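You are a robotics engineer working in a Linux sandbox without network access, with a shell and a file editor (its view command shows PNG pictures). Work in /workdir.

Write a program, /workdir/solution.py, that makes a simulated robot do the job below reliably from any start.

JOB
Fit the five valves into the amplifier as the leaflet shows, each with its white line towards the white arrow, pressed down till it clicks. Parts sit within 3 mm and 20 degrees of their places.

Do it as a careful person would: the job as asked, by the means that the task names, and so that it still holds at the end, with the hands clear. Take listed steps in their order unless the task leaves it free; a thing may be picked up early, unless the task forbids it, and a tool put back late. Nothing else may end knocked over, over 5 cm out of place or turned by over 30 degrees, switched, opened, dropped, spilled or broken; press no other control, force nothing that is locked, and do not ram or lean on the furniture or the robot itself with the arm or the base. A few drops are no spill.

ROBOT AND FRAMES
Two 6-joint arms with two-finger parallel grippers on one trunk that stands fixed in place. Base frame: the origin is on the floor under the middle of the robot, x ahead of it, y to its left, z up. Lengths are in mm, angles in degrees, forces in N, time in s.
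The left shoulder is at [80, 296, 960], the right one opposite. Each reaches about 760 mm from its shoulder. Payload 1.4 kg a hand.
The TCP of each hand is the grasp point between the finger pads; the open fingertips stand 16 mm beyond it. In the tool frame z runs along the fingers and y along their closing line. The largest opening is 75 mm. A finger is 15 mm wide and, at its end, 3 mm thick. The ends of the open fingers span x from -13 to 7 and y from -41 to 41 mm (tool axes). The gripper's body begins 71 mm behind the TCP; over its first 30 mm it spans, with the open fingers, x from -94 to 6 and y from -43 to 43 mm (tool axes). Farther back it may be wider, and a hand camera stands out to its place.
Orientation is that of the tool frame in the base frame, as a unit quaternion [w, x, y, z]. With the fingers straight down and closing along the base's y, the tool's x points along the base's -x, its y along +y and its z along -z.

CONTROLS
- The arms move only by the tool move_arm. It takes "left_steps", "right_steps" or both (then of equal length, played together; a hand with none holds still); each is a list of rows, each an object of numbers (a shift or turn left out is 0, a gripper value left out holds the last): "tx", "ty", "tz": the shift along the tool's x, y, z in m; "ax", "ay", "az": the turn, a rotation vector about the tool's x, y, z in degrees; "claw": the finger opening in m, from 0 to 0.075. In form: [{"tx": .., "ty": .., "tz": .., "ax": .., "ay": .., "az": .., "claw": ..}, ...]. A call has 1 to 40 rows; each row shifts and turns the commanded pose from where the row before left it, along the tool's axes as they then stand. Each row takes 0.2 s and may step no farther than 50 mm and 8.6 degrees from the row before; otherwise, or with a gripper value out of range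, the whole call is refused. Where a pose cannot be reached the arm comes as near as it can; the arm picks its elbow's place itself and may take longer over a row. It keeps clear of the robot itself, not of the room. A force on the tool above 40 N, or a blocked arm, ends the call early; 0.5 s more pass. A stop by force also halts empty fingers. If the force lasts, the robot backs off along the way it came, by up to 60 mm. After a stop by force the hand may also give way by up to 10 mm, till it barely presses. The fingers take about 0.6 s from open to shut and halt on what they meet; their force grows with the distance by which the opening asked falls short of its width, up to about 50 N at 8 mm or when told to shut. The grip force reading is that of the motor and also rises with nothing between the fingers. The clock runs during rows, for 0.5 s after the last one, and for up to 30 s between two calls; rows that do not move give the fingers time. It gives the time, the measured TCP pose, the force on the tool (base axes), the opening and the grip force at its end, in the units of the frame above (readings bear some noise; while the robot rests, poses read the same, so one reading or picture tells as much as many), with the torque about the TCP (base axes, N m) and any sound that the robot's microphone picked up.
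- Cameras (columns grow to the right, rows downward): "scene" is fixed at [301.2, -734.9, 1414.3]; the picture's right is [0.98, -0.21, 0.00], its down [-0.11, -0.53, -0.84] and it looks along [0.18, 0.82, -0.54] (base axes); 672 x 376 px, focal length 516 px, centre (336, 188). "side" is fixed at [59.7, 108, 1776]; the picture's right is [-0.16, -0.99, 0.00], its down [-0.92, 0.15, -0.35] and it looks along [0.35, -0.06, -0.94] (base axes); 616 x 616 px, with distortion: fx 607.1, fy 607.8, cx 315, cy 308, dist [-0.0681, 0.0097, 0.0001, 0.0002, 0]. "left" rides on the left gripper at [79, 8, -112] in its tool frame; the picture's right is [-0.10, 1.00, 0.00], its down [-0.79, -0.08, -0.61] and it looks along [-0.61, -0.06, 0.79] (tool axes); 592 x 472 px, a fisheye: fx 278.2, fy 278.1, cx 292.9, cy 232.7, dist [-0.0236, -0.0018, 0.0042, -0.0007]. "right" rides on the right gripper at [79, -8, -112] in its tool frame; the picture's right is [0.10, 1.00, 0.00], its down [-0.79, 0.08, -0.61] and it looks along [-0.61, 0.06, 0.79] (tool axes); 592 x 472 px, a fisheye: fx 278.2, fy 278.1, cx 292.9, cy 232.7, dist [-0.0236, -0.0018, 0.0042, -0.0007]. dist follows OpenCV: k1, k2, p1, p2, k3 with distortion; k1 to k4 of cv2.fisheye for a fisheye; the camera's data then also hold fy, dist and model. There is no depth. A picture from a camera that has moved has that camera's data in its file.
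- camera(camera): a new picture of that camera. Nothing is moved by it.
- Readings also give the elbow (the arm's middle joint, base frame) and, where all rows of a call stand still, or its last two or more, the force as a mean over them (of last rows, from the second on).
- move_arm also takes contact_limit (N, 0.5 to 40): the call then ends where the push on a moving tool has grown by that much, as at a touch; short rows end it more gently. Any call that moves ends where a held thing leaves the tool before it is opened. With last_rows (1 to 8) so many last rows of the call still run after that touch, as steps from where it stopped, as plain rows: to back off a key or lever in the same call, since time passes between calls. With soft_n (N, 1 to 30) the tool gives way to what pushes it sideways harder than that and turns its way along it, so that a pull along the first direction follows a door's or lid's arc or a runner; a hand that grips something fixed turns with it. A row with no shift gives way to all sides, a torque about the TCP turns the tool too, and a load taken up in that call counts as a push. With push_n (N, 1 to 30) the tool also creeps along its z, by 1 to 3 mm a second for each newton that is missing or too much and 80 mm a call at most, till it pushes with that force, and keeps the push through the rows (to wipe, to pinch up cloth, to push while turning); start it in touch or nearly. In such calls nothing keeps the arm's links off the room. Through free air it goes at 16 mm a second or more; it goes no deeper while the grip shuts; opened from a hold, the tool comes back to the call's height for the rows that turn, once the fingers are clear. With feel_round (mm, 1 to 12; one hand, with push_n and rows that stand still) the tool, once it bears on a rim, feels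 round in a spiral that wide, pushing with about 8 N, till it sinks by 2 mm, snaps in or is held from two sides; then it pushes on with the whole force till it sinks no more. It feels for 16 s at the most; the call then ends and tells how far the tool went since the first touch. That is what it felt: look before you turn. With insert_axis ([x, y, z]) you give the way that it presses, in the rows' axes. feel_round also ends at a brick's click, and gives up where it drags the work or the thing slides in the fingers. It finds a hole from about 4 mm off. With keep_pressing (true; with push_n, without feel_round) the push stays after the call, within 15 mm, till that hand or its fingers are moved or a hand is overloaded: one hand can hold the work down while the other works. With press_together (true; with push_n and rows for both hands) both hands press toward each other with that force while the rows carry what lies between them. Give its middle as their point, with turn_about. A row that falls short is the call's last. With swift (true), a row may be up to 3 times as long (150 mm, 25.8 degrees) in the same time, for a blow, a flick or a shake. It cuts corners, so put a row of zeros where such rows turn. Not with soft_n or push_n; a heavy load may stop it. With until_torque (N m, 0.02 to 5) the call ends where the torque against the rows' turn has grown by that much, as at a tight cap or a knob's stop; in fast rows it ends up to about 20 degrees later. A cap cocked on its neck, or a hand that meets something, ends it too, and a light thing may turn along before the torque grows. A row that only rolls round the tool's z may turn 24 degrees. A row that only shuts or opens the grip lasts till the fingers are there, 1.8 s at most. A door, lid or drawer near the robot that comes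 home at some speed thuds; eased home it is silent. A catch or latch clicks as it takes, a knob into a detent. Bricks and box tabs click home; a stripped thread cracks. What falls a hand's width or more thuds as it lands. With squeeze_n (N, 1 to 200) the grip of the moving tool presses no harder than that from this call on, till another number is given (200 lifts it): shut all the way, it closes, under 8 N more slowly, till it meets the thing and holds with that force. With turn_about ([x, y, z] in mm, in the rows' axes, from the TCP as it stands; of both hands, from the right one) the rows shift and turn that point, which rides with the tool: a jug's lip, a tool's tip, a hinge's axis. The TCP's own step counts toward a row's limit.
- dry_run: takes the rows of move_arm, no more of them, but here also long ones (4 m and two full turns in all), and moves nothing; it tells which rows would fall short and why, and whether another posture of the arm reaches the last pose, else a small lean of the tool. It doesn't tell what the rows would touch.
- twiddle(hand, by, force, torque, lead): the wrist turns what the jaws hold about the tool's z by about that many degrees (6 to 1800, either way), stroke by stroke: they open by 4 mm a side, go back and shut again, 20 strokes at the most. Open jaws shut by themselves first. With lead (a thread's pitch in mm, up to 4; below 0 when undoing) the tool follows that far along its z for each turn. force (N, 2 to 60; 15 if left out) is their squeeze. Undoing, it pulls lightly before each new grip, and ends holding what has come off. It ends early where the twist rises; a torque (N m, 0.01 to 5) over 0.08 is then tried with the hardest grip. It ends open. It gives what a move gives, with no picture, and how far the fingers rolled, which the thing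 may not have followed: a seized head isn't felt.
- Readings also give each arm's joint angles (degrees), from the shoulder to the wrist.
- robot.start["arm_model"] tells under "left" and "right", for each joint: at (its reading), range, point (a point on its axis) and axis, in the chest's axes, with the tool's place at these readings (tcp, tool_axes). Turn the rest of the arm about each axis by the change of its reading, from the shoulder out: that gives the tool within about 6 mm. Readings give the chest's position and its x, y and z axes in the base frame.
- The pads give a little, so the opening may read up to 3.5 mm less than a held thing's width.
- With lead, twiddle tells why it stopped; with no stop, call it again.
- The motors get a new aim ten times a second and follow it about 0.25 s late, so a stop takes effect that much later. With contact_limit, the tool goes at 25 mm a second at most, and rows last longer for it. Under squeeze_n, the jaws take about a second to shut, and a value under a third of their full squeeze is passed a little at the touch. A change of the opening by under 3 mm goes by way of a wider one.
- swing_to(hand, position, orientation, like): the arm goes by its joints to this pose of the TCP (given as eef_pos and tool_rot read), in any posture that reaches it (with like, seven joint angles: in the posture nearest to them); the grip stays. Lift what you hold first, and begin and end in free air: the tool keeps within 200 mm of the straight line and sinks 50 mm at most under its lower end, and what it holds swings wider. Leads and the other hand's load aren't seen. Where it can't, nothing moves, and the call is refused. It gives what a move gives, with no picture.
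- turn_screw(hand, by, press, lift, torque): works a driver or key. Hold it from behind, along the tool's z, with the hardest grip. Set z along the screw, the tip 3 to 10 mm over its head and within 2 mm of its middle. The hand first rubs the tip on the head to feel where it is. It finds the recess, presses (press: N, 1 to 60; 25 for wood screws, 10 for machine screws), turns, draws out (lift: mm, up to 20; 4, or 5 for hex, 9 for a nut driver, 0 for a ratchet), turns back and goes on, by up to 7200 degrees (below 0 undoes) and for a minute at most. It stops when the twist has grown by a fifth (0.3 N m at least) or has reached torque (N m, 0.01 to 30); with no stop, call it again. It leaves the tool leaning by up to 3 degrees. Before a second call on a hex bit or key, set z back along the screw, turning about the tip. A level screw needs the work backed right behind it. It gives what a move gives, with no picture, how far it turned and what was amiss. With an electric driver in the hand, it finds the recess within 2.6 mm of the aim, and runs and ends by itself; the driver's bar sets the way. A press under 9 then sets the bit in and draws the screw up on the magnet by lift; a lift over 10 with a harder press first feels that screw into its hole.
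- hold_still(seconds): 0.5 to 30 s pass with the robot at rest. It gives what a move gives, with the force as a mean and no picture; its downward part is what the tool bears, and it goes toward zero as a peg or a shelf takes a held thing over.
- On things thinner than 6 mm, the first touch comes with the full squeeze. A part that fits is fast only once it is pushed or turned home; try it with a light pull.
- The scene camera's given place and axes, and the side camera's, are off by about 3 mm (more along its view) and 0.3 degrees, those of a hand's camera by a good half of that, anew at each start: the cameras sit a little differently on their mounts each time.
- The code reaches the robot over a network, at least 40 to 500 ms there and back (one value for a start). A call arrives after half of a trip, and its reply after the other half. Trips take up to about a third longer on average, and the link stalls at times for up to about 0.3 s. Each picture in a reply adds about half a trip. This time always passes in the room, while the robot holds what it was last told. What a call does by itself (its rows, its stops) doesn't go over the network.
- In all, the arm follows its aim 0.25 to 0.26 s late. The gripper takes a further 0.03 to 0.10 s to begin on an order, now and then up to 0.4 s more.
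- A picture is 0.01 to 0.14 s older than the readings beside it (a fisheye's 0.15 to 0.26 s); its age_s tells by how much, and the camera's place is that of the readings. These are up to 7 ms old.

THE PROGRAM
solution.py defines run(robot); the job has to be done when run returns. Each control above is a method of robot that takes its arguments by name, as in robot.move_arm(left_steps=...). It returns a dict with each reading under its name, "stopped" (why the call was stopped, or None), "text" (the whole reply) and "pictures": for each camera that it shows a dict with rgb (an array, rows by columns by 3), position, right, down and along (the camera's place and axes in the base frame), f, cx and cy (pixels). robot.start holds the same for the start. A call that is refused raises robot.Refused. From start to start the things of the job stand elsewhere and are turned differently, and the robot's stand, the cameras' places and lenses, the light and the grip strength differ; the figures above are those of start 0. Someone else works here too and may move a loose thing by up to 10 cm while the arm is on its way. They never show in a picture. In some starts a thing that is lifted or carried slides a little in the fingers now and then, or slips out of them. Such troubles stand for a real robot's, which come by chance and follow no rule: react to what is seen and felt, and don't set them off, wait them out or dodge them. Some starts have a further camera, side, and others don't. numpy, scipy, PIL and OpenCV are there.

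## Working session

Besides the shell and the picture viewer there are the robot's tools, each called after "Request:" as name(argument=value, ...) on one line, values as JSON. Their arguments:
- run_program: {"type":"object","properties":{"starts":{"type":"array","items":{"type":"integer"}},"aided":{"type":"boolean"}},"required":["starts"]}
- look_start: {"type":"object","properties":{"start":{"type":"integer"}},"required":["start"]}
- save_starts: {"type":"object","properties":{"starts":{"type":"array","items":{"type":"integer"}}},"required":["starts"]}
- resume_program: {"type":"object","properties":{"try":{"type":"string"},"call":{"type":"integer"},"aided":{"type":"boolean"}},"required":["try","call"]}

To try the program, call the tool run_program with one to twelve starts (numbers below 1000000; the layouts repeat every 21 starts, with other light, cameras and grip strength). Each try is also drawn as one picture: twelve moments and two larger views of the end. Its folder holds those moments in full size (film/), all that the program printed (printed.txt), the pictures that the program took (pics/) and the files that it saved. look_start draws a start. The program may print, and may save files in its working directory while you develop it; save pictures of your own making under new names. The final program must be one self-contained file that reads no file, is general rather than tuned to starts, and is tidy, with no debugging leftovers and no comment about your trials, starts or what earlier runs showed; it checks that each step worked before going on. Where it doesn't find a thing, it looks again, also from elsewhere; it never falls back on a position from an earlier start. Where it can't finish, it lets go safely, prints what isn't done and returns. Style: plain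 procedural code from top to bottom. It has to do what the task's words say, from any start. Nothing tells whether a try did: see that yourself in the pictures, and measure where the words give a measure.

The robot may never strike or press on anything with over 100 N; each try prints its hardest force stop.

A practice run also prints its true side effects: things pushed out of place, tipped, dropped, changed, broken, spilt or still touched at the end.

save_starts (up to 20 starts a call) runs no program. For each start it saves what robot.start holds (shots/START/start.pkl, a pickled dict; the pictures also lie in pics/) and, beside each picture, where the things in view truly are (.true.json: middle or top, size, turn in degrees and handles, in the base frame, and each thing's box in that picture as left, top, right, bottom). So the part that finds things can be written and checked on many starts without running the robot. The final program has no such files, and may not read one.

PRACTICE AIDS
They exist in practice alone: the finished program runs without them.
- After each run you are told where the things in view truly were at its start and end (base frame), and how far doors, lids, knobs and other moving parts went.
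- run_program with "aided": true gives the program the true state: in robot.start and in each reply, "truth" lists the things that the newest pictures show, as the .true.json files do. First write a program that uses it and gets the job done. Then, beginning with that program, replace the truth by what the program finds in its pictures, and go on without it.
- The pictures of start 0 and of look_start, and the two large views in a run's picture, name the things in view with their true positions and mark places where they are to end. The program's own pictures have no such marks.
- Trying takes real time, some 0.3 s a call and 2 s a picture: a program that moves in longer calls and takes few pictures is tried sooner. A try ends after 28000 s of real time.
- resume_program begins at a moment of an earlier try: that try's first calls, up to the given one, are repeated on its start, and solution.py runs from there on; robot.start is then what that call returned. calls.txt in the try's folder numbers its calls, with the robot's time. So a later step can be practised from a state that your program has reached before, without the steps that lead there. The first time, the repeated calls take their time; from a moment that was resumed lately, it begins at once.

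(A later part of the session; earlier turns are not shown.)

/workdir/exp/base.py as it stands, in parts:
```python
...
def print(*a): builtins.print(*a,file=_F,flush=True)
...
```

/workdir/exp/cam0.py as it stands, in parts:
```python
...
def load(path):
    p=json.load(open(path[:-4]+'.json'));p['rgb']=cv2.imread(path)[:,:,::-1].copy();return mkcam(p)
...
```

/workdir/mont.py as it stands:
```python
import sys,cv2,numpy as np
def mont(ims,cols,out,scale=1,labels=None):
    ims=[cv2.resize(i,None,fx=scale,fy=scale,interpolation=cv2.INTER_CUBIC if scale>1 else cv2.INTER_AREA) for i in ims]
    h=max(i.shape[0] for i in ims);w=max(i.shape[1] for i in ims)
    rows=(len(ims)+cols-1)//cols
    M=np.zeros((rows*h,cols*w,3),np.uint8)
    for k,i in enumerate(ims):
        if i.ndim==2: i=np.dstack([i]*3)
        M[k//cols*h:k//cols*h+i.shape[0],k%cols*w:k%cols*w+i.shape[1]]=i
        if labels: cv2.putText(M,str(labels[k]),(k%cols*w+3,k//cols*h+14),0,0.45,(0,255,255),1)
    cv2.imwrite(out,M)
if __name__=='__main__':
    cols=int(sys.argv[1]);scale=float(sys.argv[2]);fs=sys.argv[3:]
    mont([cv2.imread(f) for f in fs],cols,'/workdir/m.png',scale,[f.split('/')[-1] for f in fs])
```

Request:
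run_program(starts=[252,253,254,255,256,257,258,259,260,261,262,263])

```text
start 252: the program ran to its end; ended at 1068 s after 559 calls; force stops 0; side effects: none; picture: runs/032_start252/film.png
truly, at the start (base frame, mm): small preamp valve middle [401.0, 137.0, 809.0], turned -61.0 degrees; small preamp valve middle [394.0, 247.0, 809.0], turned -116.0 degrees; brown based power valve middle [315.0, 124.0, 803.0], turned 92.0 degrees; brown based power valve middle [598.0, 198.0, 776.0], turned 101.0 degrees; tall rectifier valve middle [344.0, 37.0, 814.0], turned 103.0 degrees; valve rack middle [443.0, 198.0, 774.0], turned -86.0 degrees; valve amplifier middle [550.0, -150.0, 815.0], turned -90.0 degrees; memory stick middle [595.0, 335.0, 764.0], turned 70.0 degrees; computer mouse middle [147.0, 593.0, 783.0], turned 8.0 degrees; mouse button middle [135.0, 616.0, 794.0], slid to -0.0 (shut 0.0, open 1.0)
truly, at the end (base frame, mm): small preamp valve middle [527.0, -50.0, 841.0], turned -88.0 degrees; small preamp valve middle [527.0, -92.0, 841.0], turned -90.0 degrees; brown based power valve middle [527.0, -142.0, 857.0], turned -90.0 degrees; brown based power valve middle [527.0, -194.0, 857.0], turned -90.0 degrees; tall rectifier valve middle [527.0, -247.0, 867.0], turned -90.0 degrees; echo pedal footswitch middle [594.0, -485.0, 806.0], slid to -0.0 (shut 0.0, open 2.0); computer mouse middle [147.0, 593.0, 783.0], turned 8.0 degrees; drive pedal footswitch middle [594.0, -365.0, 806.0], slid to -0.0 (shut 0.0, open 2.0); mouse button middle [135.0, 616.0, 794.0], slid to -0.0 (shut 0.0, open 1.0); valve rack middle [443.0, 198.0, 774.0], turned -86.0 degrees; scroll wheel middle [147.0, 629.0, 786.0], turned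 to 0.0 degrees (shut 0.0, open 360.0); memory stick middle [595.0, 335.0, 764.0], turned 70.0 degrees; echo pedal middle [630.0, -485.0, 778.0], turned -90.0 degrees; drive pedal middle [630.0, -365.0, 778.0], turned -90.0 degrees; echo time knob middle [666.0, -468.0, 803.0], turned to 135.0 degrees (shut 0.0, open 270.0); echo mix knob middle [666.0, -502.0, 803.0], turned to 135.0 degrees (shut 0.0, open 270.0)
truly, parts that move: mouse button slides from 0 (shut) to 1 (open) mm: -0 at the start, -0 to -0 on the way, -0 at the end; scroll wheel turns from 0 (shut) to 360 (open) degrees: 0 at the start, 0 to 0 on the way, 0 at the end; forward arrow key slides from 0 (shut) to 2 (open) mm: -0 at the start, -0 to -0 on the way, -0 at the end; second shift key slides from 0 (shut) to 2 (open) mm: -0 at the start, -0 to -0 on the way, -0 at the end; down arrow key slides from 0 (shut) to 2 (open) mm: -0 at the start, -0 to -0 on the way, -0 at the end; enter key slides from 0 (shut) to 2 (open) mm: -0 at the start, -0 to -0 on the way, -0 at the end; drive pedal footswitch slides from 0 (shut) to 2 (open) mm: -0 at the start, -0 to -0 on the way, -0 at the end; drive gain knob turns from 0 (shut) to 270 (open) degrees: 135 at the start, 135 to 135 on the way, 135 at the end
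All five valves have clicked home.

start 253: the program ran to its end; ended at 868 s after 447 calls; force stops 0; side effects: none; picture: runs/032_start253/film.png
truly, at the start (base frame, mm): small preamp valve middle [387.0, 138.0, 809.0], turned -65.0 degrees; small preamp valve middle [386.0, 248.0, 809.0], turned -120.0 degrees; brown based power valve middle [333.0, 313.0, 803.0], turned 63.0 degrees; brown based power valve middle [317.0, 138.0, 803.0], turned 95.0 degrees; tall rectifier valve middle [565.0, 172.0, 814.0], turned -140.0 degrees; valve rack middle [431.0, 196.0, 774.0], turned -90.0 degrees; valve amplifier middle [550.0, -100.0, 815.0], turned -90.0 degrees; memory stick middle [595.0, 385.0, 764.0], turned 70.0 degrees; computer mouse middle [147.0, 643.0, 783.0], turned 8.0 degrees
truly, at the end (base frame, mm): small preamp valve middle [527.0, 0.0, 841.0], turned -89.0 degrees; small preamp valve middle [526.0, -42.0, 841.0], turned -92.0 degrees; brown based power valve middle [527.0, -144.0, 857.0], turned -89.0 degrees; brown based power valve middle [527.0, -92.0, 857.0], turned -90.0 degrees; tall rectifier valve middle [527.0, -197.0, 867.0], turned -90.0 degrees; echo pedal footswitch middle [594.0, -435.0, 806.0], slid to -0.0 (shut 0.0, open 2.0); drive pedal footswitch middle [594.0, -315.0, 806.0], slid to -0.0 (shut 0.0, open 2.0); valve rack middle [431.0, 196.0, 774.0], turned -90.0 degrees; computer mouse middle [147.0, 643.0, 783.0], turned 8.0 degrees; memory stick middle [595.0, 385.0, 764.0], turned 70.0 degrees; echo pedal middle [630.0, -435.0, 778.0], turned -90.0 degrees; echo mix knob middle [666.0, -452.0, 803.0], turned to 135.0 degrees (shut 0.0, open 270.0); echo time knob middle [666.0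, -418.0, 803.0], turned to 135.0 degrees (shut 0.0, open 270.0); drive pedal middle [630.0, -315.0, 778.0], turned -90.0 degrees; drive tone knob middle [666.0, -332.0, 803.0], turned to 135.0 degrees (shut 0.0, open 270.0); drive gain knob middle [666.0, -298.0, 803.0], turned to 135.0 degrees (shut 0.0, open 270.0)
truly, parts that move: mouse button slides from 0 (shut) to 1 (open) mm: -0 at the start, -0 to -0 on the way, -0 at the end; scroll wheel turns from 0 (shut) to 360 (open) degrees: 0 at the start, 0 to 0 on the way, 0 at the end; drive pedal footswitch slides from 0 (shut) to 2 (open) mm: -0 at the start, -0 to -0 on the way, -0 at the end; drive gain knob turns from 0 (shut) to 270 (open) degrees: 135 at the start, 135 to 135 on the way, 135 at the end; drive tone knob turns from 0 (shut) to 270 (open) degrees: 135 at the start, 135 to 135 on the way, 135 at the end; echo pedal footswitch slides from 0 (shut) to 2 (open) mm: -0 at the start, -0 to -0 on the way, -0 at the end; echo time knob turns from 0 (shut) to 270 (open) degrees: 135 at the start, 135 to 135 on the way, 135 at the end; echo mix knob turns from 0 (shut) to 270 (open) degrees: 135 at the start, 135 to 135 on the way, 135 at the end
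All five valves have clicked home.

start 254: the program ran to its end; ended at 884 s after 466 calls; force stops 0; side effects: none; picture: runs/032_start254/film.png
truly, at the start (base frame, mm): small preamp valve middle [426.0, 241.0, 809.0], turned -69.0 degrees; small preamp valve middle [435.0, 351.0, 809.0], turned -124.0 degrees; brown based power valve middle [600.0, 207.0, 803.0], turned -129.0 degrees; brown based power valve middle [391.0, 411.0, 803.0], turned -92.0 degrees; tall rectifier valve middle [497.0, 131.0, 814.0], turned 94.0 degrees; valve rack middle [476.0, 295.0, 774.0], turned -94.0 degrees; valve amplifier middle [600.0, -50.0, 815.0], turned -90.0 degrees
truly, at the end (base frame, mm): small preamp valve middle [577.0, 50.0, 841.0], turned -94.0 degrees; small preamp valve middle [577.0, 8.0, 841.0], turned -91.0 degrees; brown based power valve middle [577.0, -42.0, 857.0], turned -90.0 degrees; brown based power valve middle [577.0, -94.0, 857.0], turned -90.0 degrees; tall rectifier valve middle [577.0, -147.0, 867.0], turned -90.0 degrees; valve rack middle [476.0, 295.0, 774.0], turned -94.0 degrees; computer mouse middle [197.0, 693.0, 783.0], turned 8.0 degrees; memory stick middle [645.0, 435.0, 764.0], turned 70.0 degrees; drive pedal footswitch middle [644.0, -265.0, 806.0], slid to -0.0 (shut 0.0, open 2.0); echo pedal middle [680.0, -385.0, 778.0], turned -90.0 degrees
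truly, parts that move: mouse button slides from 0 (shut) to 1 (open) mm: -0 at the start, -0 to -0 on the way, -0 at the end; scroll wheel turns from 0 (shut) to 360 (open) degrees: 0 at the start, 0 to 0 on the way, 0 at the end; forward arrow key slides from 0 (shut) to 2 (open) mm: -0 at the start, -0 to -0 on the way, -0 at the end; down arrow key slides from 0 (shut) to 2 (open) mm: -0 at the start, -0 to -0 on the way, -0 at the end; drive pedal footswitch slides from 0 (shut) to 2 (open) mm: -0 at the start, -0 to -0 on the way, -0 at the end; drive gain knob turns from 0 (shut) to 270 (open) degrees: 135 at the start, 135 to 135 on the way, 135 at the end; drive tone knob turns from 0 (shut) to 270 (open) degrees: 135 at the start, 135 to 135 on the way, 135 at the end; echo pedal footswitch slides from 0 (shut) to 2 (open) mm: -0 at the start, -0 to -0 on the way, -0 at the end
All five valves have clicked home.

start 255: the program ran to its end; ended at 820 s after 438 calls; force stops 0; side effects: none; picture: runs/032_start255/film.png
truly, at the start (base frame, mm): small preamp valve middle [543.0, 177.0, 809.0], turned -58.0 degrees; small preamp valve middle [529.0, 287.0, 809.0], turned -113.0 degrees; brown based power valve middle [661.0, 334.0, 803.0], turned -7.0 degrees; brown based power valve middle [422.0, 190.0, 803.0], turned -114.0 degrees; tall rectifier valve middle [469.0, 311.0, 814.0], turned -15.0 degrees; mouse button middle [235.0, 666.0, 794.0], slid to -0.0 (shut 0.0, open 1.0); computer mouse middle [247.0, 643.0, 783.0], turned 8.0 degrees; forward arrow key middle [115.0, 614.0, 769.0], slid to -0.0 (shut 0.0, open 2.0); down arrow key middle [97.0, 613.0, 769.0], slid to -0.0 (shut 0.0, open 2.0); second shift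 key middle [107.0, 632.0, 770.0], slid to -0.0 (shut 0.0, open 2.0); scroll wheel middle [247.0, 679.0, 786.0], turned to 0.0 degrees (shut 0.0, open 360.0); back arrow key middle [79.0, 611.0, 769.0], slid to -0.0 (shut 0.0, open 2.0); enter key middle [101.0, 650.0, 772.0], slid to -0.0 (shut 0.0, open 2.0); up arrow key middle [82.0, 630.0, 770.0], slid to -0.0 (shut 0.0, open 2.0); menu key middle [60.0, 610.0, 769.0], slid to -0.0 (shut 0.0, open 2.0); hash key middle [106.0, 668.0, 773.0], slid to -0.0 (shut 0.0, open 2.0)
truly, at the end (base frame, mm): small preamp valve middle [626.0, 0.0, 842.0], turned -91.0 degrees; small preamp valve middle [626.0, -42.0, 841.0], turned -89.0 degrees; brown based power valve middle [627.0, -144.0, 857.0], turned -90.0 degrees; brown based power valve middle [627.0, -92.0, 857.0], turned -90.0 degrees; tall rectifier valve middle [629.0, -197.0, 868.0], turned -89.0 degrees; computer mouse middle [247.0, 643.0, 783.0], turned 8.0 degrees; valve rack middle [581.0, 241.0, 774.0], turned -83.0 degrees; echo pedal footswitch middle [694.0, -435.0, 806.0], slid to -0.0 (shut 0.0, open 2.0); drive pedal footswitch middle [694.0, -315.0, 806.0], slid to -0.0 (shut 0.0, open 2.0)
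truly, parts that move: mouse button slides from 0 (shut) to 1 (open) mm: -0 at the start, -0 to -0 on the way, -0 at the end; forward arrow key slides from 0 (shut) to 2 (open) mm: -0 at the start, -0 to -0 on the way, -0 at the end; down arrow key slides from 0 (shut) to 2 (open) mm: -0 at the start, -0 to -0 on the way, -0 at the end; second shift key slides from 0 (shut) to 2 (open) mm: -0 at the start, -0 to -0 on the way, -0 at the end; scroll wheel turns from 0 (shut) to 360 (open) degrees: 0 at the start, 0 to 0 on the way, 0 at the end; back arrow key slides from 0 (shut) to 2 (open) mm: -0 at the start, -0 to -0 on the way, -0 at the end; enter key slides from 0 (shut) to 2 (open) mm: -0 at the start, -0 to -0 on the way, -0 at the end; up arrow key slides from 0 (shut) to 2 (open) mm: -0 at the start, -0 to -0 on the way, -0 at the end
All five valves have clicked home.

start 256: the program ran to its end; ended at 1027 s after 492 calls; force stops 0; side effects: none; picture: runs/032_start256/film.png
truly, at the start (base frame, mm): small preamp valve middle [383.0, 136.0, 809.0], turned -70.0 degrees; small preamp valve middle [392.0, 246.0, 809.0], turned -125.0 degrees; brown based power valve middle [387.0, 312.0, 803.0], turned -130.0 degrees; brown based power valve middle [548.0, 225.0, 803.0], turned -38.0 degrees; tall rectifier valve middle [533.0, 300.0, 814.0], turned -111.0 degrees; valve rack middle [432.0, 190.0, 774.0], turned -95.0 degrees; computer mouse middle [147.0, 593.0, 783.0], turned 8.0 degrees; valve amplifier middle [550.0, -150.0, 815.0], turned -90.0 degrees; mouse button middle [135.0, 616.0, 794.0], slid to -0.0 (shut 0.0, open 1.0); memory stick middle [595.0, 335.0, 764.0], turned 70.0 degrees; scroll wheel middle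 [147.0, 629.0, 786.0], turned to 0.0 degrees (shut 0.0, open 360.0); forward arrow key middle [15.0, 564.0, 769.0], slid to -0.0 (shut 0.0, open 2.0); down arrow key middle [-3.0, 563.0, 769.0], slid to -0.0 (shut 0.0, open 2.0)
truly, at the end (base frame, mm): small preamp valve middle [527.0, -50.0, 841.0], turned -88.0 degrees; small preamp valve middle [527.0, -92.0, 841.0], turned -90.0 degrees; brown based power valve middle [527.0, -194.0, 857.0], turned -89.0 degrees; brown based power valve middle [527.0, -142.0, 857.0], turned -89.0 degrees; tall rectifier valve middle [527.0, -247.0, 867.0], turned -91.0 degrees; computer mouse middle [147.0, 593.0, 783.0], turned 8.0 degrees; echo pedal footswitch middle [594.0, -485.0, 806.0], slid to -0.0 (shut 0.0, open 2.0); drive pedal footswitch middle [594.0, -365.0, 806.0], slid to -0.0 (shut 0.0, open 2.0); mouse button middle [135.0, 616.0, 794.0], slid to -0.0 (shut 0.0, open 1.0); valve rack middle [432.0, 190.0, 774.0], turned -95.0 degrees; memory stick middle [595.0, 335.0, 764.0], turned 70.0 degrees; echo pedal middle [630.0, -485.0, 778.0], turned -90.0 degrees; drive pedal middle [630.0, -365.0, 778.0], turned -90.0 degrees; echo time knob middle [666.0, -468.0, 803.0], turned to 135.0 degrees (shut 0.0, open 270.0); drive tone knob middle [666.0, -382.0, 803.0], turned to 135.0 degrees (shut 0.0, open 270.0); echo mix knob middle [666.0, -502.0, 803.0], turned to 135.0 degrees (shut 0.0, open 270.0)
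truly, parts that move: mouse button slides from 0 (shut) to 1 (open) mm: -0 at the start, -0 to -0 on the way, -0 at the end; scroll wheel turns from 0 (shut) to 360 (open) degrees: 0 at the start, 0 to 0 on the way, 0 at the end; forward arrow key slides from 0 (shut) to 2 (open) mm: -0 at the start, -0 to -0 on the way, -0 at the end; down arrow key slides from 0 (shut) to 2 (open) mm: -0 at the start, -0 to -0 on the way, -0 at the end; drive pedal footswitch slides from 0 (shut) to 2 (open) mm: -0 at the start, -0 to -0 on the way, -0 at the end; drive gain knob turns from 0 (shut) to 270 (open) degrees: 135 at the start, 135 to 135 on the way, 135 at the end; drive tone knob turns from 0 (shut) to 270 (open) degrees: 135 at the start, 135 to 135 on the way, 135 at the end; echo pedal footswitch slides from 0 (shut) to 2 (open) mm: -0 at the start, -0 to -0 on the way, -0 at the end
All five valves have clicked home.

start 257: the program ran to its end; ended at 955 s after 496 calls; force stops 0; side effects: none; picture: runs/032_start257/film.png
truly, at the start (base frame, mm): small preamp valve middle [399.0, 86.0, 809.0], turned -61.0 degrees; small preamp valve middle [392.0, 196.0, 809.0], turned -116.0 degrees; brown based power valve middle [359.0, 27.0, 803.0], turned -116.0 degrees; brown based power valve middle [558.0, 258.0, 804.0], turned -85.0 degrees; tall rectifier valve middle [575.0, 225.0, 780.0], turned 110.0 degrees; valve rack middle [441.0, 147.0, 774.0], turned -86.0 degrees; valve amplifier middle [550.0, -150.0, 815.0], turned -90.0 degrees; memory stick middle [595.0, 335.0, 764.0], turned 70.0 degrees; computer mouse middle [147.0, 593.0, 783.0], turned 8.0 degrees
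truly, at the end (base frame, mm): small preamp valve middle [527.0, -50.0, 841.0], turned -89.0 degrees; small preamp valve middle [527.0, -91.0, 841.0], turned -86.0 degrees; brown based power valve middle [527.0, -142.0, 857.0], turned -92.0 degrees; brown based power valve middle [527.0, -194.0, 857.0], turned -89.0 degrees; tall rectifier valve middle [527.0, -247.0, 867.0], turned -90.0 degrees; echo pedal footswitch middle [594.0, -485.0, 806.0], slid to -0.0 (shut 0.0, open 2.0); computer mouse middle [147.0, 593.0, 783.0], turned 8.0 degrees; drive pedal footswitch middle [594.0, -365.0, 806.0], slid to -0.0 (shut 0.0, open 2.0); mouse button middle [135.0, 616.0, 794.0], slid to -0.0 (shut 0.0, open 1.0); memory stick middle [595.0, 335.0, 764.0], turned 70.0 degrees; echo pedal middle [630.0, -485.0, 778.0], turned -90.0 degrees; valve rack middle [441.0, 147.0, 774.0], turned -86.0 degrees; drive pedal middle [630.0, -365.0, 778.0], turned -90.0 degrees; echo time knob middle [666.0, -468.0, 803.0], turned to 135.0 degrees (shut 0.0, open 270.0); echo mix knob middle [666.0, -502.0, 803.0], turned to 135.0 degrees (shut 0.0, open 270.0); drive tone knob middle [666.0, -382.0, 803.0], turned to 135.0 degrees (shut 0.0, open 270.0)
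truly, parts that move: mouse button slides from 0 (shut) to 1 (open) mm: -0 at the start, -0 to -0 on the way, -0 at the end; scroll wheel turns from 0 (shut) to 360 (open) degrees: 0 at the start, 0 to 0 on the way, 0 at the end; second shift key slides from 0 (shut) to 2 (open) mm: -0 at the start, -0 to -0 on the way, -0 at the end; down arrow key slides from 0 (shut) to 2 (open) mm: -0 at the start, -0 to -0 on the way, -0 at the end; enter key slides from 0 (shut) to 2 (open) mm: -0 at the start, -0 to -0 on the way, -0 at the end; hash key slides from 0 (shut) to 2 (open) mm: -0 at the start, -0 to -0 on the way, -0 at the end; drive pedal footswitch slides from 0 (shut) to 2 (open) mm: -0 at the start, -0 to -0 on the way, -0 at the end; drive gain knob turns from 0 (shut) to 270 (open) degrees: 135 at the start, 135 to 135 on the way, 135 at the end
All five valves have clicked home.

start 258: the program ran to its end; ended at 927 s after 501 calls; force stops 0; side effects: none; picture: runs/032_start258/film.png
truly, at the start (base frame, mm): small preamp valve middle [398.0, 205.0, 809.0], turned -69.0 degrees; small preamp valve middle [405.0, 315.0, 809.0], turned -124.0 degrees; brown based power valve middle [447.0, 374.0, 803.0], turned -111.0 degrees; brown based power valve middle [434.0, 82.0, 776.0], turned 178.0 degrees; tall rectifier valve middle [553.0, 310.0, 814.0], turned -152.0 degrees; drive pedal footswitch middle [644.0, -265.0, 806.0], slid to -0.0 (shut 0.0, open 2.0); echo pedal footswitch middle [644.0, -385.0, 806.0], slid to -0.0 (shut 0.0, open 2.0); valve rack middle [446.0, 260.0, 774.0], turned -94.0 degrees; drive pedal middle [680.0, -265.0, 778.0], turned -90.0 degrees; echo pedal middle [680.0, -385.0, 778.0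], turned -90.0 degrees; drive tone knob middle [716.0, -282.0, 803.0], turned to 135.0 degrees (shut 0.0, open 270.0); drive gain knob middle [716.0, -248.0, 803.0], turned to 135.0 degrees (shut 0.0, open 270.0); echo time knob middle [716.0, -368.0, 803.0], turned to 135.0 degrees (shut 0.0, open 270.0); valve amplifier middle [600.0, -50.0, 815.0], turned -90.0 degrees; echo mix knob middle [716.0, -402.0, 803.0], turned to 135.0 degrees (shut 0.0, open 270.0); patch lead plug middle [749.0, -281.0, 778.0], turned -90.0 degrees
truly, at the end (base frame, mm): small preamp valve middle [577.0, 50.0, 841.0], turned -89.0 degrees; small preamp valve middle [577.0, 8.0, 841.0], turned -91.0 degrees; brown based power valve middle [577.0, -42.0, 857.0], turned -91.0 degrees; brown based power valve middle [577.0, -94.0, 857.0], turned -90.0 degrees; tall rectifier valve middle [577.0, -147.0, 867.0], turned -89.0 degrees; valve rack middle [446.0, 260.0, 774.0], turned -94.0 degrees; echo pedal footswitch middle [644.0, -385.0, 806.0], slid to -0.0 (shut 0.0, open 2.0); memory stick middle [645.0, 435.0, 764.0], turned 70.0 degrees; drive pedal footswitch middle [644.0, -265.0, 806.0], slid to -0.0 (shut 0.0, open 2.0); echo pedal middle [680.0, -385.0, 778.0], turned -90.0 degrees; echo mix knob middle [716.0, -402.0, 803.0], turned to 135.0 degrees (shut 0.0, open 270.0); echo time knob middle [716.0, -368.0, 803.0], turned to 135.0 degrees (shut 0.0, open 270.0)
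truly, parts that move: drive pedal footswitch slides from 0 (shut) to 2 (open) mm: -0 at the start, -0 to -0 on the way, -0 at the end; echo pedal footswitch slides from 0 (shut) to 2 (open) mm: -0 at the start, -0 to -0 on the way, -0 at the end; drive tone knob turns from 0 (shut) to 270 (open) degrees: 135 at the start, 135 to 135 on the way, 135 at the end; drive gain knob turns from 0 (shut) to 270 (open) degrees: 135 at the start, 135 to 135 on the way, 135 at the end; echo time knob turns from 0 (shut) to 270 (open) degrees: 135 at the start, 135 to 135 on the way, 135 at the end; echo mix knob turns from 0 (shut) to 270 (open) degrees: 135 at the start, 135 to 135 on the way, 135 at the end; mouse button slides from 0 (shut) to 1 (open) mm: -0 at the start, -0 to -0 on the way, -0 at the end; scroll wheel turns from 0 (shut) to 360 (open) degrees: 0 at the start, 0 to 0 on the way, 0 at the end
All five valves have clicked home.

start 259: the program ran to its end; ended at 2771 s after 1192 calls; force stops 0; side effects: none; picture: runs/032_start259/film.png
truly, at the start (base frame, mm): small preamp valve middle [397.0, 117.0, 809.0], turned -65.0 degrees; small preamp valve middle [397.0, 227.0, 809.0], turned -120.0 degrees; brown based power valve middle [326.0, 117.0, 803.0], turned -40.0 degrees; brown based power valve middle [388.0, 305.0, 803.0], turned 160.0 degrees; tall rectifier valve middle [563.0, 195.0, 814.0], turned -19.0 degrees; valve rack middle [442.0, 175.0, 774.0], turned -90.0 degrees; valve amplifier middle [550.0, -150.0, 815.0], turned -90.0 degrees; memory stick middle [595.0, 335.0, 764.0], turned 70.0 degrees; computer mouse middle [147.0, 593.0, 783.0], turned 8.0 degrees; mouse button middle [135.0, 616.0, 794.0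], slid to -0.0 (shut 0.0, open 1.0); scroll wheel middle [147.0, 629.0, 786.0], turned to 0.0 degrees (shut 0.0, open 360.0)
truly, at the end (base frame, mm): small preamp valve middle [527.0, -92.0, 841.0], turned -89.0 degrees; small preamp valve middle [527.0, -50.0, 841.0], turned -90.0 degrees; brown based power valve middle [526.0, -142.0, 857.0], turned -90.0 degrees; brown based power valve middle [526.0, -194.0, 857.0], turned -90.0 degrees; tall rectifier valve middle [527.0, -248.0, 867.0], turned -91.0 degrees; echo pedal footswitch middle [594.0, -485.0, 806.0], slid to -0.0 (shut 0.0, open 2.0); computer mouse middle [147.0, 593.0, 783.0], turned 8.0 degrees; drive pedal footswitch middle [594.0, -365.0, 806.0], slid to -0.0 (shut 0.0, open 2.0); valve rack middle [442.0, 175.0, 774.0], turned -90.0 degrees; memory stick middle [595.0, 335.0, 764.0], turned 70.0 degrees; echo pedal middle [630.0, -485.0, 778.0], turned -90.0 degrees; drive pedal middle [630.0, -365.0, 778.0], turned -90.0 degrees; echo time knob middle [666.0, -468.0, 803.0], turned to 135.0 degrees (shut 0.0, open 270.0); echo mix knob middle [666.0, -502.0, 803.0], turned to 135.0 degrees (shut 0.0, open 270.0); drive tone knob middle [666.0, -382.0, 803.0], turned to 135.0 degrees (shut 0.0, open 270.0); drive gain knob middle [666.0, -348.0, 803.0], turned to 135.0 degrees (shut 0.0, open 270.0)
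truly, parts that move: mouse button slides from 0 (shut) to 1 (open) mm: -0 at the start, -0 to -0 on the way, -0 at the end; scroll wheel turns from 0 (shut) to 360 (open) degrees: 0 at the start, 0 to 0 on the way, 0 at the end; drive pedal footswitch slides from 0 (shut) to 2 (open) mm: -0 at the start, -0 to -0 on the way, -0 at the end; drive gain knob turns from 0 (shut) to 270 (open) degrees: 135 at the start, 135 to 135 on the way, 135 at the end; drive tone knob turns from 0 (shut) to 270 (open) degrees: 135 at the start, 135 to 135 on the way, 135 at the end; echo pedal footswitch slides from 0 (shut) to 2 (open) mm: -0 at the start, -0 to -0 on the way, -0 at the end; echo time knob turns from 0 (shut) to 270 (open) degrees: 135 at the start, 135 to 135 on the way, 135 at the end; echo mix knob turns from 0 (shut) to 270 (open) degrees: 135 at the start, 135 to 135 on the way, 135 at the end
All five valves have clicked home.

start 260: the program ran to its end; ended at 895 s after 468 calls; force stops 0; side effects: none; picture: runs/032_start260/film.png
truly, at the start (base frame, mm): small preamp valve middle [402.0, 69.0, 809.0], turned -77.0 degrees; small preamp valve middle [426.0, 177.0, 809.0], turned -132.0 degrees; brown based power valve middle [540.0, 248.0, 803.0], turned -97.0 degrees; brown based power valve middle [318.0, 122.0, 803.0], turned 122.0 degrees; tall rectifier valve middle [322.0, 54.0, 814.0], turned 71.0 degrees; valve rack middle [459.0, 116.0, 774.0], turned -102.0 degrees; valve amplifier middle [550.0, -150.0, 815.0], turned -90.0 degrees; memory stick middle [595.0, 335.0, 764.0], turned 70.0 degrees
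truly, at the end (base frame, mm): small preamp valve middle [527.0, -49.0, 841.0], turned -87.0 degrees; small preamp valve middle [527.0, -92.0, 842.0], turned -90.0 degrees; brown based power valve middle [527.0, -194.0, 857.0], turned -90.0 degrees; brown based power valve middle [527.0, -142.0, 857.0], turned -88.0 degrees; tall rectifier valve middle [527.0, -247.0, 867.0], turned -89.0 degrees; computer mouse middle [147.0, 593.0, 783.0], turned 8.0 degrees; mouse button middle [135.0, 616.0, 794.0], slid to -0.0 (shut 0.0, open 1.0); echo pedal footswitch middle [594.0, -485.0, 806.0], slid to -0.0 (shut 0.0, open 2.0); drive pedal footswitch middle [594.0, -365.0, 806.0], slid to -0.0 (shut 0.0, open 2.0); memory stick middle [595.0, 335.0, 764.0], turned 70.0 degrees; echo pedal middle [630.0, -485.0, 778.0], turned -90.0 degrees; drive pedal middle [630.0, -365.0, 778.0], turned -90.0 degrees; echo time knob middle [666.0, -468.0, 803.0], turned to 135.0 degrees (shut 0.0, open 270.0); drive tone knob middle [666.0, -382.0, 803.0], turned to 135.0 degrees (shut 0.0, open 270.0); echo mix knob middle [666.0, -502.0, 803.0], turned to 135.0 degrees (shut 0.0, open 270.0); drive gain knob middle [666.0, -348.0, 803.0], turned to 135.0 degrees (shut 0.0, open 270.0)
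truly, parts that move: mouse button slides from 0 (shut) to 1 (open) mm: -0 at the start, -0 to -0 on the way, -0 at the end; scroll wheel turns from 0 (shut) to 360 (open) degrees: 0 at the start, 0 to 0 on the way, 0 at the end; forward arrow key slides from 0 (shut) to 2 (open) mm: -0 at the start, -0 to -0 on the way, -0 at the end; second shift key slides from 0 (shut) to 2 (open) mm: -0 at the start, -0 to -0 on the way, -0 at the end; down arrow key slides from 0 (shut) to 2 (open) mm: -0 at the start, -0 to -0 on the way, -0 at the end; enter key slides from 0 (shut) to 2 (open) mm: -0 at the start, -0 to -0 on the way, -0 at the end; drive pedal footswitch slides from 0 (shut) to 2 (open) mm: -0 at the start, -0 to -0 on the way, -0 at the end; drive gain knob turns from 0 (shut) to 270 (open) degrees: 135 at the start, 135 to 135 on the way, 135 at the end
All five valves have clicked home.

start 261: the program ran to its end; ended at 847 s after 388 calls; force stops 0; side effects: none; picture: runs/032_start261/film.png
truly, at the start (base frame, mm): small preamp valve middle [383.0, 177.0, 809.0], turned -65.0 degrees; small preamp valve middle [384.0, 287.0, 809.0], turned -120.0 degrees; brown based power valve middle [494.0, 83.0, 803.0], turned -116.0 degrees; brown based power valve middle [316.0, 266.0, 803.0], turned -172.0 degrees; tall rectifier valve middle [534.0, 299.0, 814.0], turned -70.0 degrees; valve rack middle [428.0, 234.0, 774.0], turned -90.0 degrees; valve amplifier middle [550.0, -100.0, 815.0], turned -90.0 degrees; memory stick middle [595.0, 385.0, 764.0], turned 70.0 degrees; computer mouse middle [147.0, 643.0, 783.0], turned 8.0 degrees; mouse button middle [135.0, 666.0, 794.0], slid to -0.0 (shut 0.0, open 1.0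)
truly, at the end (base frame, mm): small preamp valve middle [527.0, 0.0, 841.0], turned -88.0 degrees; small preamp valve middle [527.0, -42.0, 841.0], turned -89.0 degrees; brown based power valve middle [526.0, -92.0, 857.0], turned -89.0 degrees; brown based power valve middle [527.0, -144.0, 857.0], turned -89.0 degrees; tall rectifier valve middle [527.0, -197.0, 867.0], turned -90.0 degrees; valve rack middle [428.0, 234.0, 774.0], turned -90.0 degrees; echo pedal footswitch middle [594.0, -435.0, 806.0], slid to -0.0 (shut 0.0, open 2.0); drive pedal footswitch middle [594.0, -315.0, 806.0], slid to -0.0 (shut 0.0, open 2.0); memory stick middle [595.0, 385.0, 764.0], turned 70.0 degrees; echo pedal middle [630.0, -435.0, 778.0], turned -90.0 degrees; echo mix knob middle [666.0, -452.0, 803.0], turned to 135.0 degrees (shut 0.0, open 270.0); echo time knob middle [666.0, -418.0, 803.0], turned to 135.0 degrees (shut 0.0, open 270.0); drive pedal middle [630.0, -315.0, 778.0], turned -90.0 degrees; drive tone knob middle [666.0, -332.0, 803.0], turned to 135.0 degrees (shut 0.0, open 270.0); drive gain knob middle [666.0, -298.0, 803.0], turned to 135.0 degrees (shut 0.0, open 270.0); guitar pick middle [680.0, 449.0, 760.0], turned 0.0 degrees
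truly, parts that move: mouse button slides from 0 (shut) to 1 (open) mm: -0 at the start, -0 to -0 on the way, -0 at the end; scroll wheel turns from 0 (shut) to 360 (open) degrees: 0 at the start, 0 to 0 on the way, 0 at the end; forward arrow key slides from 0 (shut) to 2 (open) mm: -0 at the start, -0 to -0 on the way, -0 at the end; drive pedal footswitch slides from 0 (shut) to 2 (open) mm: -0 at the start, -0 to -0 on the way, -0 at the end; drive gain knob turns from 0 (shut) to 270 (open) degrees: 135 at the start, 135 to 135 on the way, 135 at the end; drive tone knob turns from 0 (shut) to 270 (open) degrees: 135 at the start, 135 to 135 on the way, 135 at the end; echo pedal footswitch slides from 0 (shut) to 2 (open) mm: -0 at the start, -0 to -0 on the way, -0 at the end; echo time knob turns from 0 (shut) to 270 (open) degrees: 135 at the start, 135 to 135 on the way, 135 at the end
All five valves have clicked home.

start 262: the program ran to its end; ended at 1130 s after 566 calls; force stops 0; side effects: none; picture: runs/032_start262/film.png
truly, at the start (base frame, mm): small preamp valve middle [487.0, 109.0, 809.0], turned -65.0 degrees; small preamp valve middle [488.0, 219.0, 809.0], turned -120.0 degrees; brown based power valve middle [517.0, 303.0, 803.0], turned 164.0 degrees; brown based power valve middle [412.0, 213.0, 803.0], turned -167.0 degrees; tall rectifier valve middle [651.0, 217.0, 814.0], turned -40.0 degrees; valve rack middle [532.0, 167.0, 774.0], turned -90.0 degrees; computer mouse middle [247.0, 593.0, 783.0], turned 8.0 degrees; mouse button middle [235.0, 616.0, 794.0], slid to -0.0 (shut 0.0, open 1.0)
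truly, at the end (base frame, mm): small preamp valve middle [626.0, -50.0, 841.0], turned -88.0 degrees; small preamp valve middle [627.0, -92.0, 841.0], turned -90.0 degrees; brown based power valve middle [627.0, -194.0, 857.0], turned -89.0 degrees; brown based power valve middle [627.0, -142.0, 857.0], turned -90.0 degrees; tall rectifier valve middle [628.0, -247.0, 867.0], turned -91.0 degrees; computer mouse middle [247.0, 593.0, 783.0], turned 8.0 degrees; echo pedal footswitch middle [694.0, -485.0, 806.0], slid to -0.0 (shut 0.0, open 2.0); drive pedal footswitch middle [694.0, -365.0, 806.0], slid to -0.0 (shut 0.0, open 2.0); valve rack middle [532.0, 167.0, 774.0], turned -90.0 degrees
truly, parts that move: mouse button slides from 0 (shut) to 1 (open) mm: -0 at the start, -0 to -0 on the way, -0 at the end; scroll wheel turns from 0 (shut) to 360 (open) degrees: 0 at the start, 0 to 0 on the way, 0 at the end; forward arrow key slides from 0 (shut) to 2 (open) mm: -0 at the start, -0 to -0 on the way, -0 at the end; second shift key slides from 0 (shut) to 2 (open) mm: -0 at the start, -0 to -0 on the way, -0 at the end; enter key slides from 0 (shut) to 2 (open) mm: -0 at the start, -0 to -0 on the way, -0 at the end; drive pedal footswitch slides from 0 (shut) to 2 (open) mm: -0 at the start, -0 to -0 on the way, -0 at the end; drive gain knob turns from 0 (shut) to 270 (open) degrees: 135 at the start, 135 to 135 on the way, 135 at the end; drive tone knob turns from 0 (shut) to 270 (open) degrees: 135 at the start, 135 to 135 on the way, 135 at the end
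All five valves have clicked home.

start 263: the program ran to its end; ended at 989 s after 501 calls; force stops 0; side effects: none; picture: runs/032_start263/film.png
truly, at the start (base frame, mm): small preamp valve middle [497.0, 117.0, 809.0], turned -65.0 degrees; small preamp valve middle [497.0, 227.0, 809.0], turned -120.0 degrees; brown based power valve middle [644.0, 84.0, 803.0], turned -15.0 degrees; brown based power valve middle [515.0, 294.0, 803.0], turned 3.0 degrees; tall rectifier valve middle [424.0, 149.0, 814.0], turned 50.0 degrees; mouse button middle [235.0, 616.0, 794.0], slid to -0.0 (shut 0.0, open 1.0); computer mouse middle [247.0, 593.0, 783.0], turned 8.0 degrees; scroll wheel middle [247.0, 629.0, 786.0], turned to 0.0 degrees (shut 0.0, open 360.0); forward arrow key middle [115.0, 564.0, 769.0], slid to -0.0 (shut 0.0, open 2.0); second shift key middle [107.0, 582.0, 770.0], slid to -0.0 (shut 0.0, open 2.0); down arrow key middle [97.0, 563.0, 769.0], slid to -0.0 (shut 0.0, open 2.0); enter key middle [101.0, 600.0, 772.0], slid to -0.0 (shut 0.0, open 2.0); back arrow key middle [79.0, 561.0, 769.0], slid to -0.0 (shut 0.0, open 2.0); hash key middle [106.0, 618.0, 773.0], slid to -0.0 (shut 0.0, open 2.0); up arrow key middle [82.0, 580.0, 770.0], slid to -0.0 (shut 0.0, open 2.0); backspace key middle [100.0, 636.0, 774.0], slid to -0.0 (shut 0.0, open 2.0)
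truly, at the end (base frame, mm): small preamp valve middle [627.0, -50.0, 841.0], turned -87.0 degrees; small preamp valve middle [627.0, -92.0, 841.0], turned -90.0 degrees; brown based power valve middle [627.0, -141.0, 857.0], turned -91.0 degrees; brown based power valve middle [627.0, -194.0, 857.0], turned -90.0 degrees; tall rectifier valve middle [627.0, -247.0, 867.0], turned -90.0 degrees; computer mouse middle [247.0, 593.0, 783.0], turned 8.0 degrees; forward arrow key middle [115.0, 564.0, 769.0], slid to -0.0 (shut 0.0, open 2.0); second shift key middle [107.0, 582.0, 770.0], slid to -0.0 (shut 0.0, open 2.0); down arrow key middle [97.0, 563.0, 769.0], slid to -0.0 (shut 0.0, open 2.0); enter key middle [101.0, 600.0, 772.0], slid to -0.0 (shut 0.0, open 2.0); back arrow key middle [79.0, 561.0, 769.0], slid to -0.0 (shut 0.0, open 2.0); hash key middle [106.0, 618.0, 773.0], slid to -0.0 (shut 0.0, open 2.0); up arrow key middle [82.0, 580.0, 770.0], slid to -0.0 (shut 0.0, open 2.0); backspace key middle [100.0, 636.0, 774.0], slid to -0.0 (shut 0.0, open 2.0); slash key middle [63.0, 578.0, 770.0], slid to -0.0 (shut 0.0, open 2.0); close bracket key middle [83.0, 617.0, 773.0], slid to -0.0 (shut 0.0, open 2.0)
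truly, parts that move: mouse button slides from 0 (shut) to 1 (open) mm: -0 at the start, -0 to -0 on the way, -0 at the end; scroll wheel turns from 0 (shut) to 360 (open) degrees: 0 at the start, 0 to 0 on the way, 0 at the end; forward arrow key slides from 0 (shut) to 2 (open) mm: -0 at the start, -0 to -0 on the way, -0 at the end; second shift key slides from 0 (shut) to 2 (open) mm: -0 at the start, -0 to -0 on the way, -0 at the end; down arrow key slides from 0 (shut) to 2 (open) mm: -0 at the start, -0 to -0 on the way, -0 at the end; enter key slides from 0 (shut) to 2 (open) mm: -0 at the start, -0 to -0 on the way, -0 at the end; back arrow key slides from 0 (shut) to 2 (open) mm: -0 at the start, -0 to -0 on the way, -0 at the end; hash key slides from 0 (shut) to 2 (open) mm: -0 at the start, -0 to -0 on the way, -0 at the end
All five valves have clicked home.
```

```bash
cd /workdir && cp -r src src_v7 && cp solution.py solution_v7_final.py; ls runs/032_start259 runs/032_start259/film; ls runs/032_start259/pics | wc -l; head -8 runs/032_start259/calls.txt | cut -c1-200; grep -ciE 'thud|snap|heard' runs/032_*/calls.txt
```

```text
runs/032_start259:
calls.txt
film
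film.png
pics
printed.txt
solution.py

runs/032_start259/film:
00_0s.png
01_57s.png
02_139s.png
03_233s.png
04_370s.png
05_592s.png
06_911s.png
07_1150s.png
08_1466s.png
09_1846s.png
10_2271s.png
11_2771s.png
684
1 1.2 s move_arm
2 4.8 s move_arm
3 5.7 s move_arm
4 9.1 s move_arm
5 9.4 s camera
6 16.0 s move_arm
7 19.6 s move_arm
8 20.0 s camera
runs/032_start252/calls.txt:0
runs/032_start253/calls.txt:0
runs/032_start254/calls.txt:0
runs/032_start255/calls.txt:0
runs/032_start256/calls.txt:0
runs/032_start257/calls.txt:0
runs/032_start258/calls.txt:0
runs/032_start259/calls.txt:0
runs/032_start260/calls.txt:0
runs/032_start261/calls.txt:0
runs/032_start262/calls.txt:0
runs/032_start263/calls.txt:0
```

View /workdir/runs/032_start259/film.png

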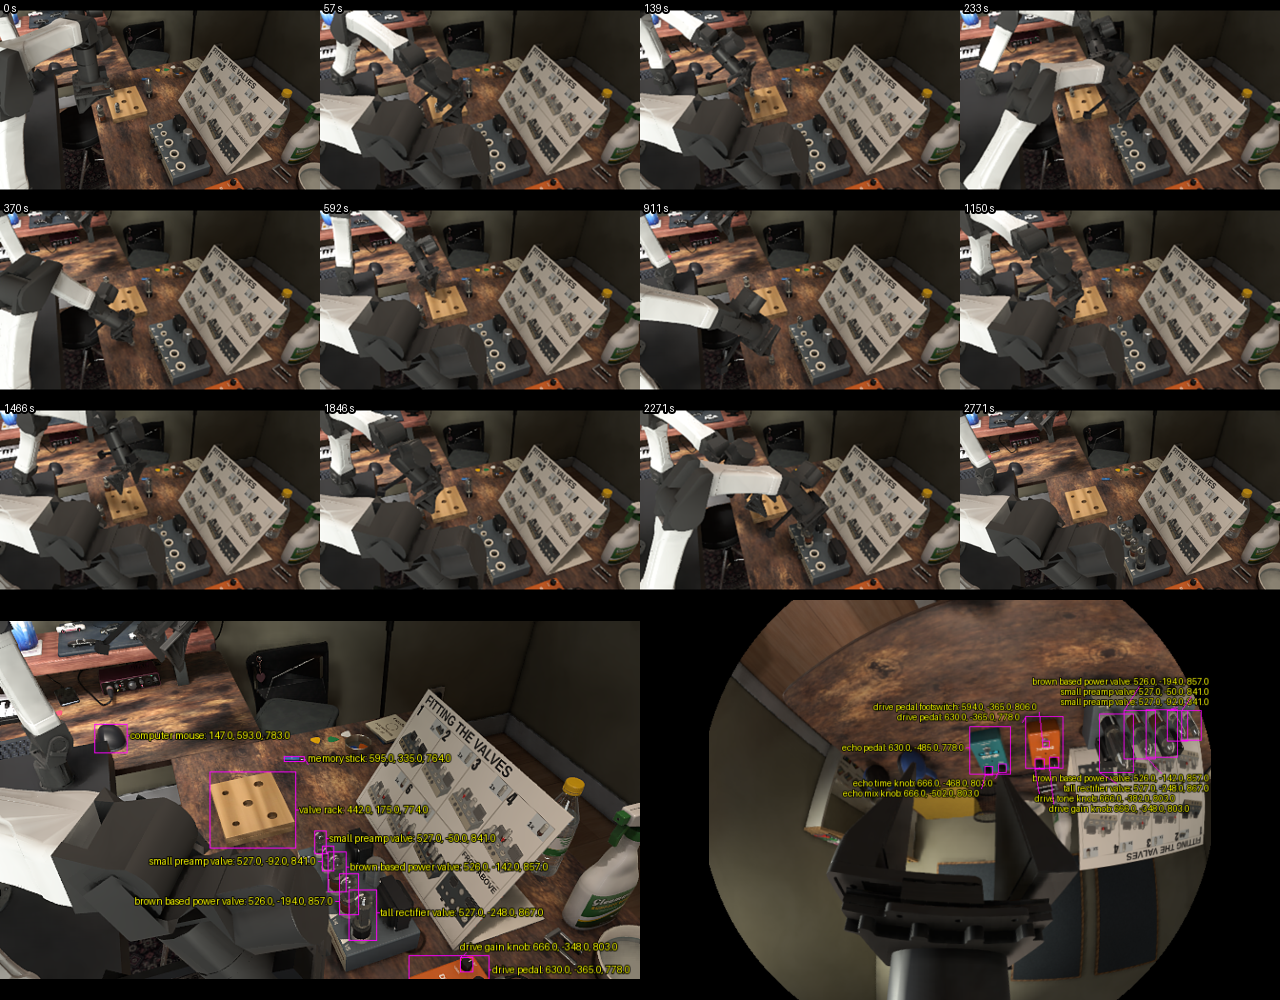

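```bash
cd /workdir && ls runs/032_start259/pics | head -4; cat runs/032_start259/pics/$(ls runs/032_start259/pics | grep json | sed -n 20p) | tr -d ' \n' | cut -c1-500; echo; cat > t89.py <<'EOF'
import glob,json,re,sys,numpy as np
d=sys.argv[1];T={int(l.split()[0]):float(l.split()[1]) for l in open(f'runs/{d}/calls.txt') if l[0].isdigit()}
C=[float(l.split()[1]) for l in open(f'runs/{d}/calls.txt') if 'camera' in l]
F=sorted(glob.glob(f'runs/{d}/pics/*.json'));out=[];last=None
F=[f for f in F if 'left' in f or 'right' in f][-len(C):]
for t,f in zip(C,F):
    j=json.load(open(f));p=np.array(j['position']);h=f.split('_')[-1][0]
    if last is None or h!=last[0] or np.linalg.norm(p-last[1])>60: out.append('%s%s@%d'%(f.split('/')[-1][:-5].split('_')[0],h,t))
    last=(h,p)
print(len(C),len(F));print(' '.join(out[:170]))
EOF
python3 t89.py 032_start259
```

```text
000_left.json
000_left.png
000_right.json
000_right.png
{"position":[292.9,53.7,890.4],"right":[-0.5868,0.8047,-0.0904],"down":[0.2282,0.2715,0.935],"along":[0.777,0.528,-0.3429],"f":278.2,"cx":292.9,"cy":232.7,"fy":278.1,"dist":[-0.0236,-0.0018,0.0042,-0.0007],"model":"fisheye","age_s":0.208}

338 338
006r@9 010r@20 014r@27 022l@43 026l@49 030l@57 034l@63 037l@68 041l@73 045l@79 053r@94 060l@139 067r@160 096l@208 097r@210 098l@212 1001r@217 1002l@218 1005r@222 1006l@223 1008r@228 1009l@229 1016r@233 1017l@234 101r@239 1023r@240 1028l@244 102l@246 1031l@249 1035l@250 1051l@265 106r@271 1072r@272 1076r@277 107l@283 1082r@284 1097l@295 1098r@299 1099l@300 1102r@305 1103l@306 1106r@311 1107l@312 110r@315 1110r@316 1111l@320 1114r@321 1115l@323 1118r@325 1119l@338 111l@350 1121r@354 1122l@394 1125r@409 1126l@413 1128r@418 1129l@425 1137r@440 1138l@481 1144r@487 1149l@492 1152l@498 1156l@512 115r@531 1162l@568 116l@585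 1172l@588 1175l@596 1197r@608 119r@649 1202r@658 120l@670 1212r@678 1217l@694 1218r@695 1219l@696 1222r@701 1223l@702 1226r@706 1227l@707 1229r@709 1230l@710 1233r@726 1234l@742 1237r@753 1238l@758 123r@762 1240r@765 1241l@773 1248r@781 1249l@786 124l@814 1255r@828 127r@832 128l@837 131r@841 132l@844 136r@848 137l@852 140r@856 141l@860 144r@868 145l@876 149r@880 150l@910 153r@921 154l@926 157r@930 158l@934 162r@938 163l@942 166r@950 167l@958 170r@962 171l@991 175r@996 176l@1002 178r@1016 179l@1030 181r@1034 182l@1040 184r@1046 185l@1061 191r@1100 195r@1106 223r@1116 228l@1130 232l@1136 235l@1150 238l@1192 244r@1214 250l@1228 253l@1233 256l@1239 260l@1245 265r@1260 268r@1299 274l@1305 278l@1310 282l@1315 298l@1389 321r@1401 326r@1416 345l@1500 346r@1506 347l@1512 350r@1527 351l@1564 354r@1569 355l@1575 357r@1580 358l@1595 367r@1600 373r@1614 377r@1660 394r@1701 412r@1713 417r@1727 449r@1859 470r@1881 474r@1886 496r@1978 518r@2011 521r@2023 524r@2028 531r@2033 536l@2036 539l@2040 542l@2049 545l@2057
```

```bash
cd /workdir && cat > t89.py <<'EOF'
import glob,json,re,sys,numpy as np,os
d=sys.argv[1]
C=[float(l.split()[1]) for l in open(f'runs/{d}/calls.txt') if 'camera' in l]
F=sorted((f for f in glob.glob(f'runs/{d}/pics/*.json') if not os.path.basename(f).startswith('000')),key=lambda f:int(os.path.basename(f).split('_')[0]))
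runs=[]
for t,f in zip(C,F):
    j=json.load(open(f));p=np.array(j['position']);h=f.split('_')[-1][0];n=int(os.path.basename(f).split('_')[0])
    k='r' if h=='r' else 'l'
    if runs and (t-runs[-1][1]<14): runs[-1][1]=t;runs[-1][2].append((n,h,p))
    else: runs.append([t,t,[(n,h,p)]])
for a,b,P in runs:
    if a<float(sys.argv[2]): print('%d-%d'%(a,b),P[0][0],P[-1][0],''.join(x[1] for x in P),P[-1][2].round().astype(int))
EOF
python3 t89.py 032_start259 2000
```

```text
9-27 6 14 rrr [ 324 -117  987]
43-79 22 45 lllllll [ 160   45 1055]
94-94 53 53 r [ 186 -193 1055]
139-139 60 60 l [248 203 945]
160-354 67 198 rrrrrrrlrlrlrlrlrlrlrlrlrlrlrlrlrlrlrlrlrlrlrlrlrlrlrrr [267 -20 851]
394-394 223 223 r [ 333 -201  990]
409-425 228 238 llll [ 158   43 1060]
440-440 244 244 r [ 186 -197 1055]
481-498 250 260 llll [ 178  -11 1056]
512-531 265 274 rrl [ 272   11 1053]
568-608 278 301 llllllll [329 -28 867]
649-678 321 339 rrrrrr [ 260 -125  894]
694-710 345 358 lrlrlrlrl [479 233 964]
726-726 367 367 r [408 -94 966]
742-786 373 397 rrrrrrrr [ 422 -284  902]
814-814 412 412 r [ 249 -263  927]
828-880 417 452 rrrrrrrrrrrr [ 390 -290  815]
910-962 470 500 rrrrrrrrrr [282 -88 859]
991-1016 518 531 rrrr [ 333 -200  988]
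1030-1046 536 545 llll [ 158   42 1056]
1061-1061 550 550 r [ 183 -196 1054]
1100-1116 556 565 llll [ 163   23 1055]
1130-1136 570 573 rr [ 241 -404 1055]
1150-1150 579 579 l [ 232  -24 1025]
1192-1192 585 585 l [168 238 983]
1214-1245 597 611 rllll [ 157   45 1058]
1260-1260 616 616 r [ 184 -196 1054]
1299-1315 622 631 llll [ 164   25 1054]
1330-1335 636 639 rr [ 242 -403 1057]
1349-1349 644 644 l [ 231  -21 1025]
1384-1401 648 657 llll [ 167  142 1057]
1416-1433 662 670 rrl [ 377  127 1053]
1481-1512 678 692 rllll [ 159   46 1057]
1527-1527 697 697 r [ 184 -197 1052]
1564-1580 703 712 llll [ 164   28 1053]
1595-1600 717 720 rr [ 244 -404 1052]
1614-1614 725 725 l [ 232  -21 1024]
1660-1713 731 757 rrrrllll [ 160   46 1057]
1727-1727 762 762 r [ 184 -195 1050]
1764-1781 768 777 llll [ 161   26 1058]
1795-1800 782 785 rr [ 241 -403 1052]
1815-1815 790 790 l [ 232  -21 1027]
1850-1866 794 803 llll [ 165  144 1053]
1881-1898 808 816 rrl [ 376  128 1053]
1944-1983 822 842 rrrrrrr [ 432 -225  871]
```

```bash
cd /workdir && cat > t90.py <<'EOF'
import glob,sys,cv2,numpy as np
from mont import mont
d=sys.argv[1];ims=[];lab=[]
have=sorted(int(f.split('/')[-1].split('_')[0]) for f in glob.glob(f'runs/{d}/pics/*.png'))
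for n in map(int,sys.argv[2:]):
    n=min(have,key=lambda k:abs(k-n));f=glob.glob(f'runs/{d}/pics/{n:03d}_*.png')[0]
    im=cv2.imread(f)[::-1,::-1][190:420,150:450];im=(255*(im/255.)**.75).astype(np.uint8);ims.append(cv2.resize(im,None,fx=1.1,fy=1.1,interpolation=cv2.INTER_CUBIC));lab.append(f.split('/')[-1][:-4])
mont(ims,4,'m.png',labels=lab)
EOF
python3 t90.py 032_start259 97 115 170 191 301 339 357 367 385 397 412 440 452 470 500 518
```

```text
(no output)
```

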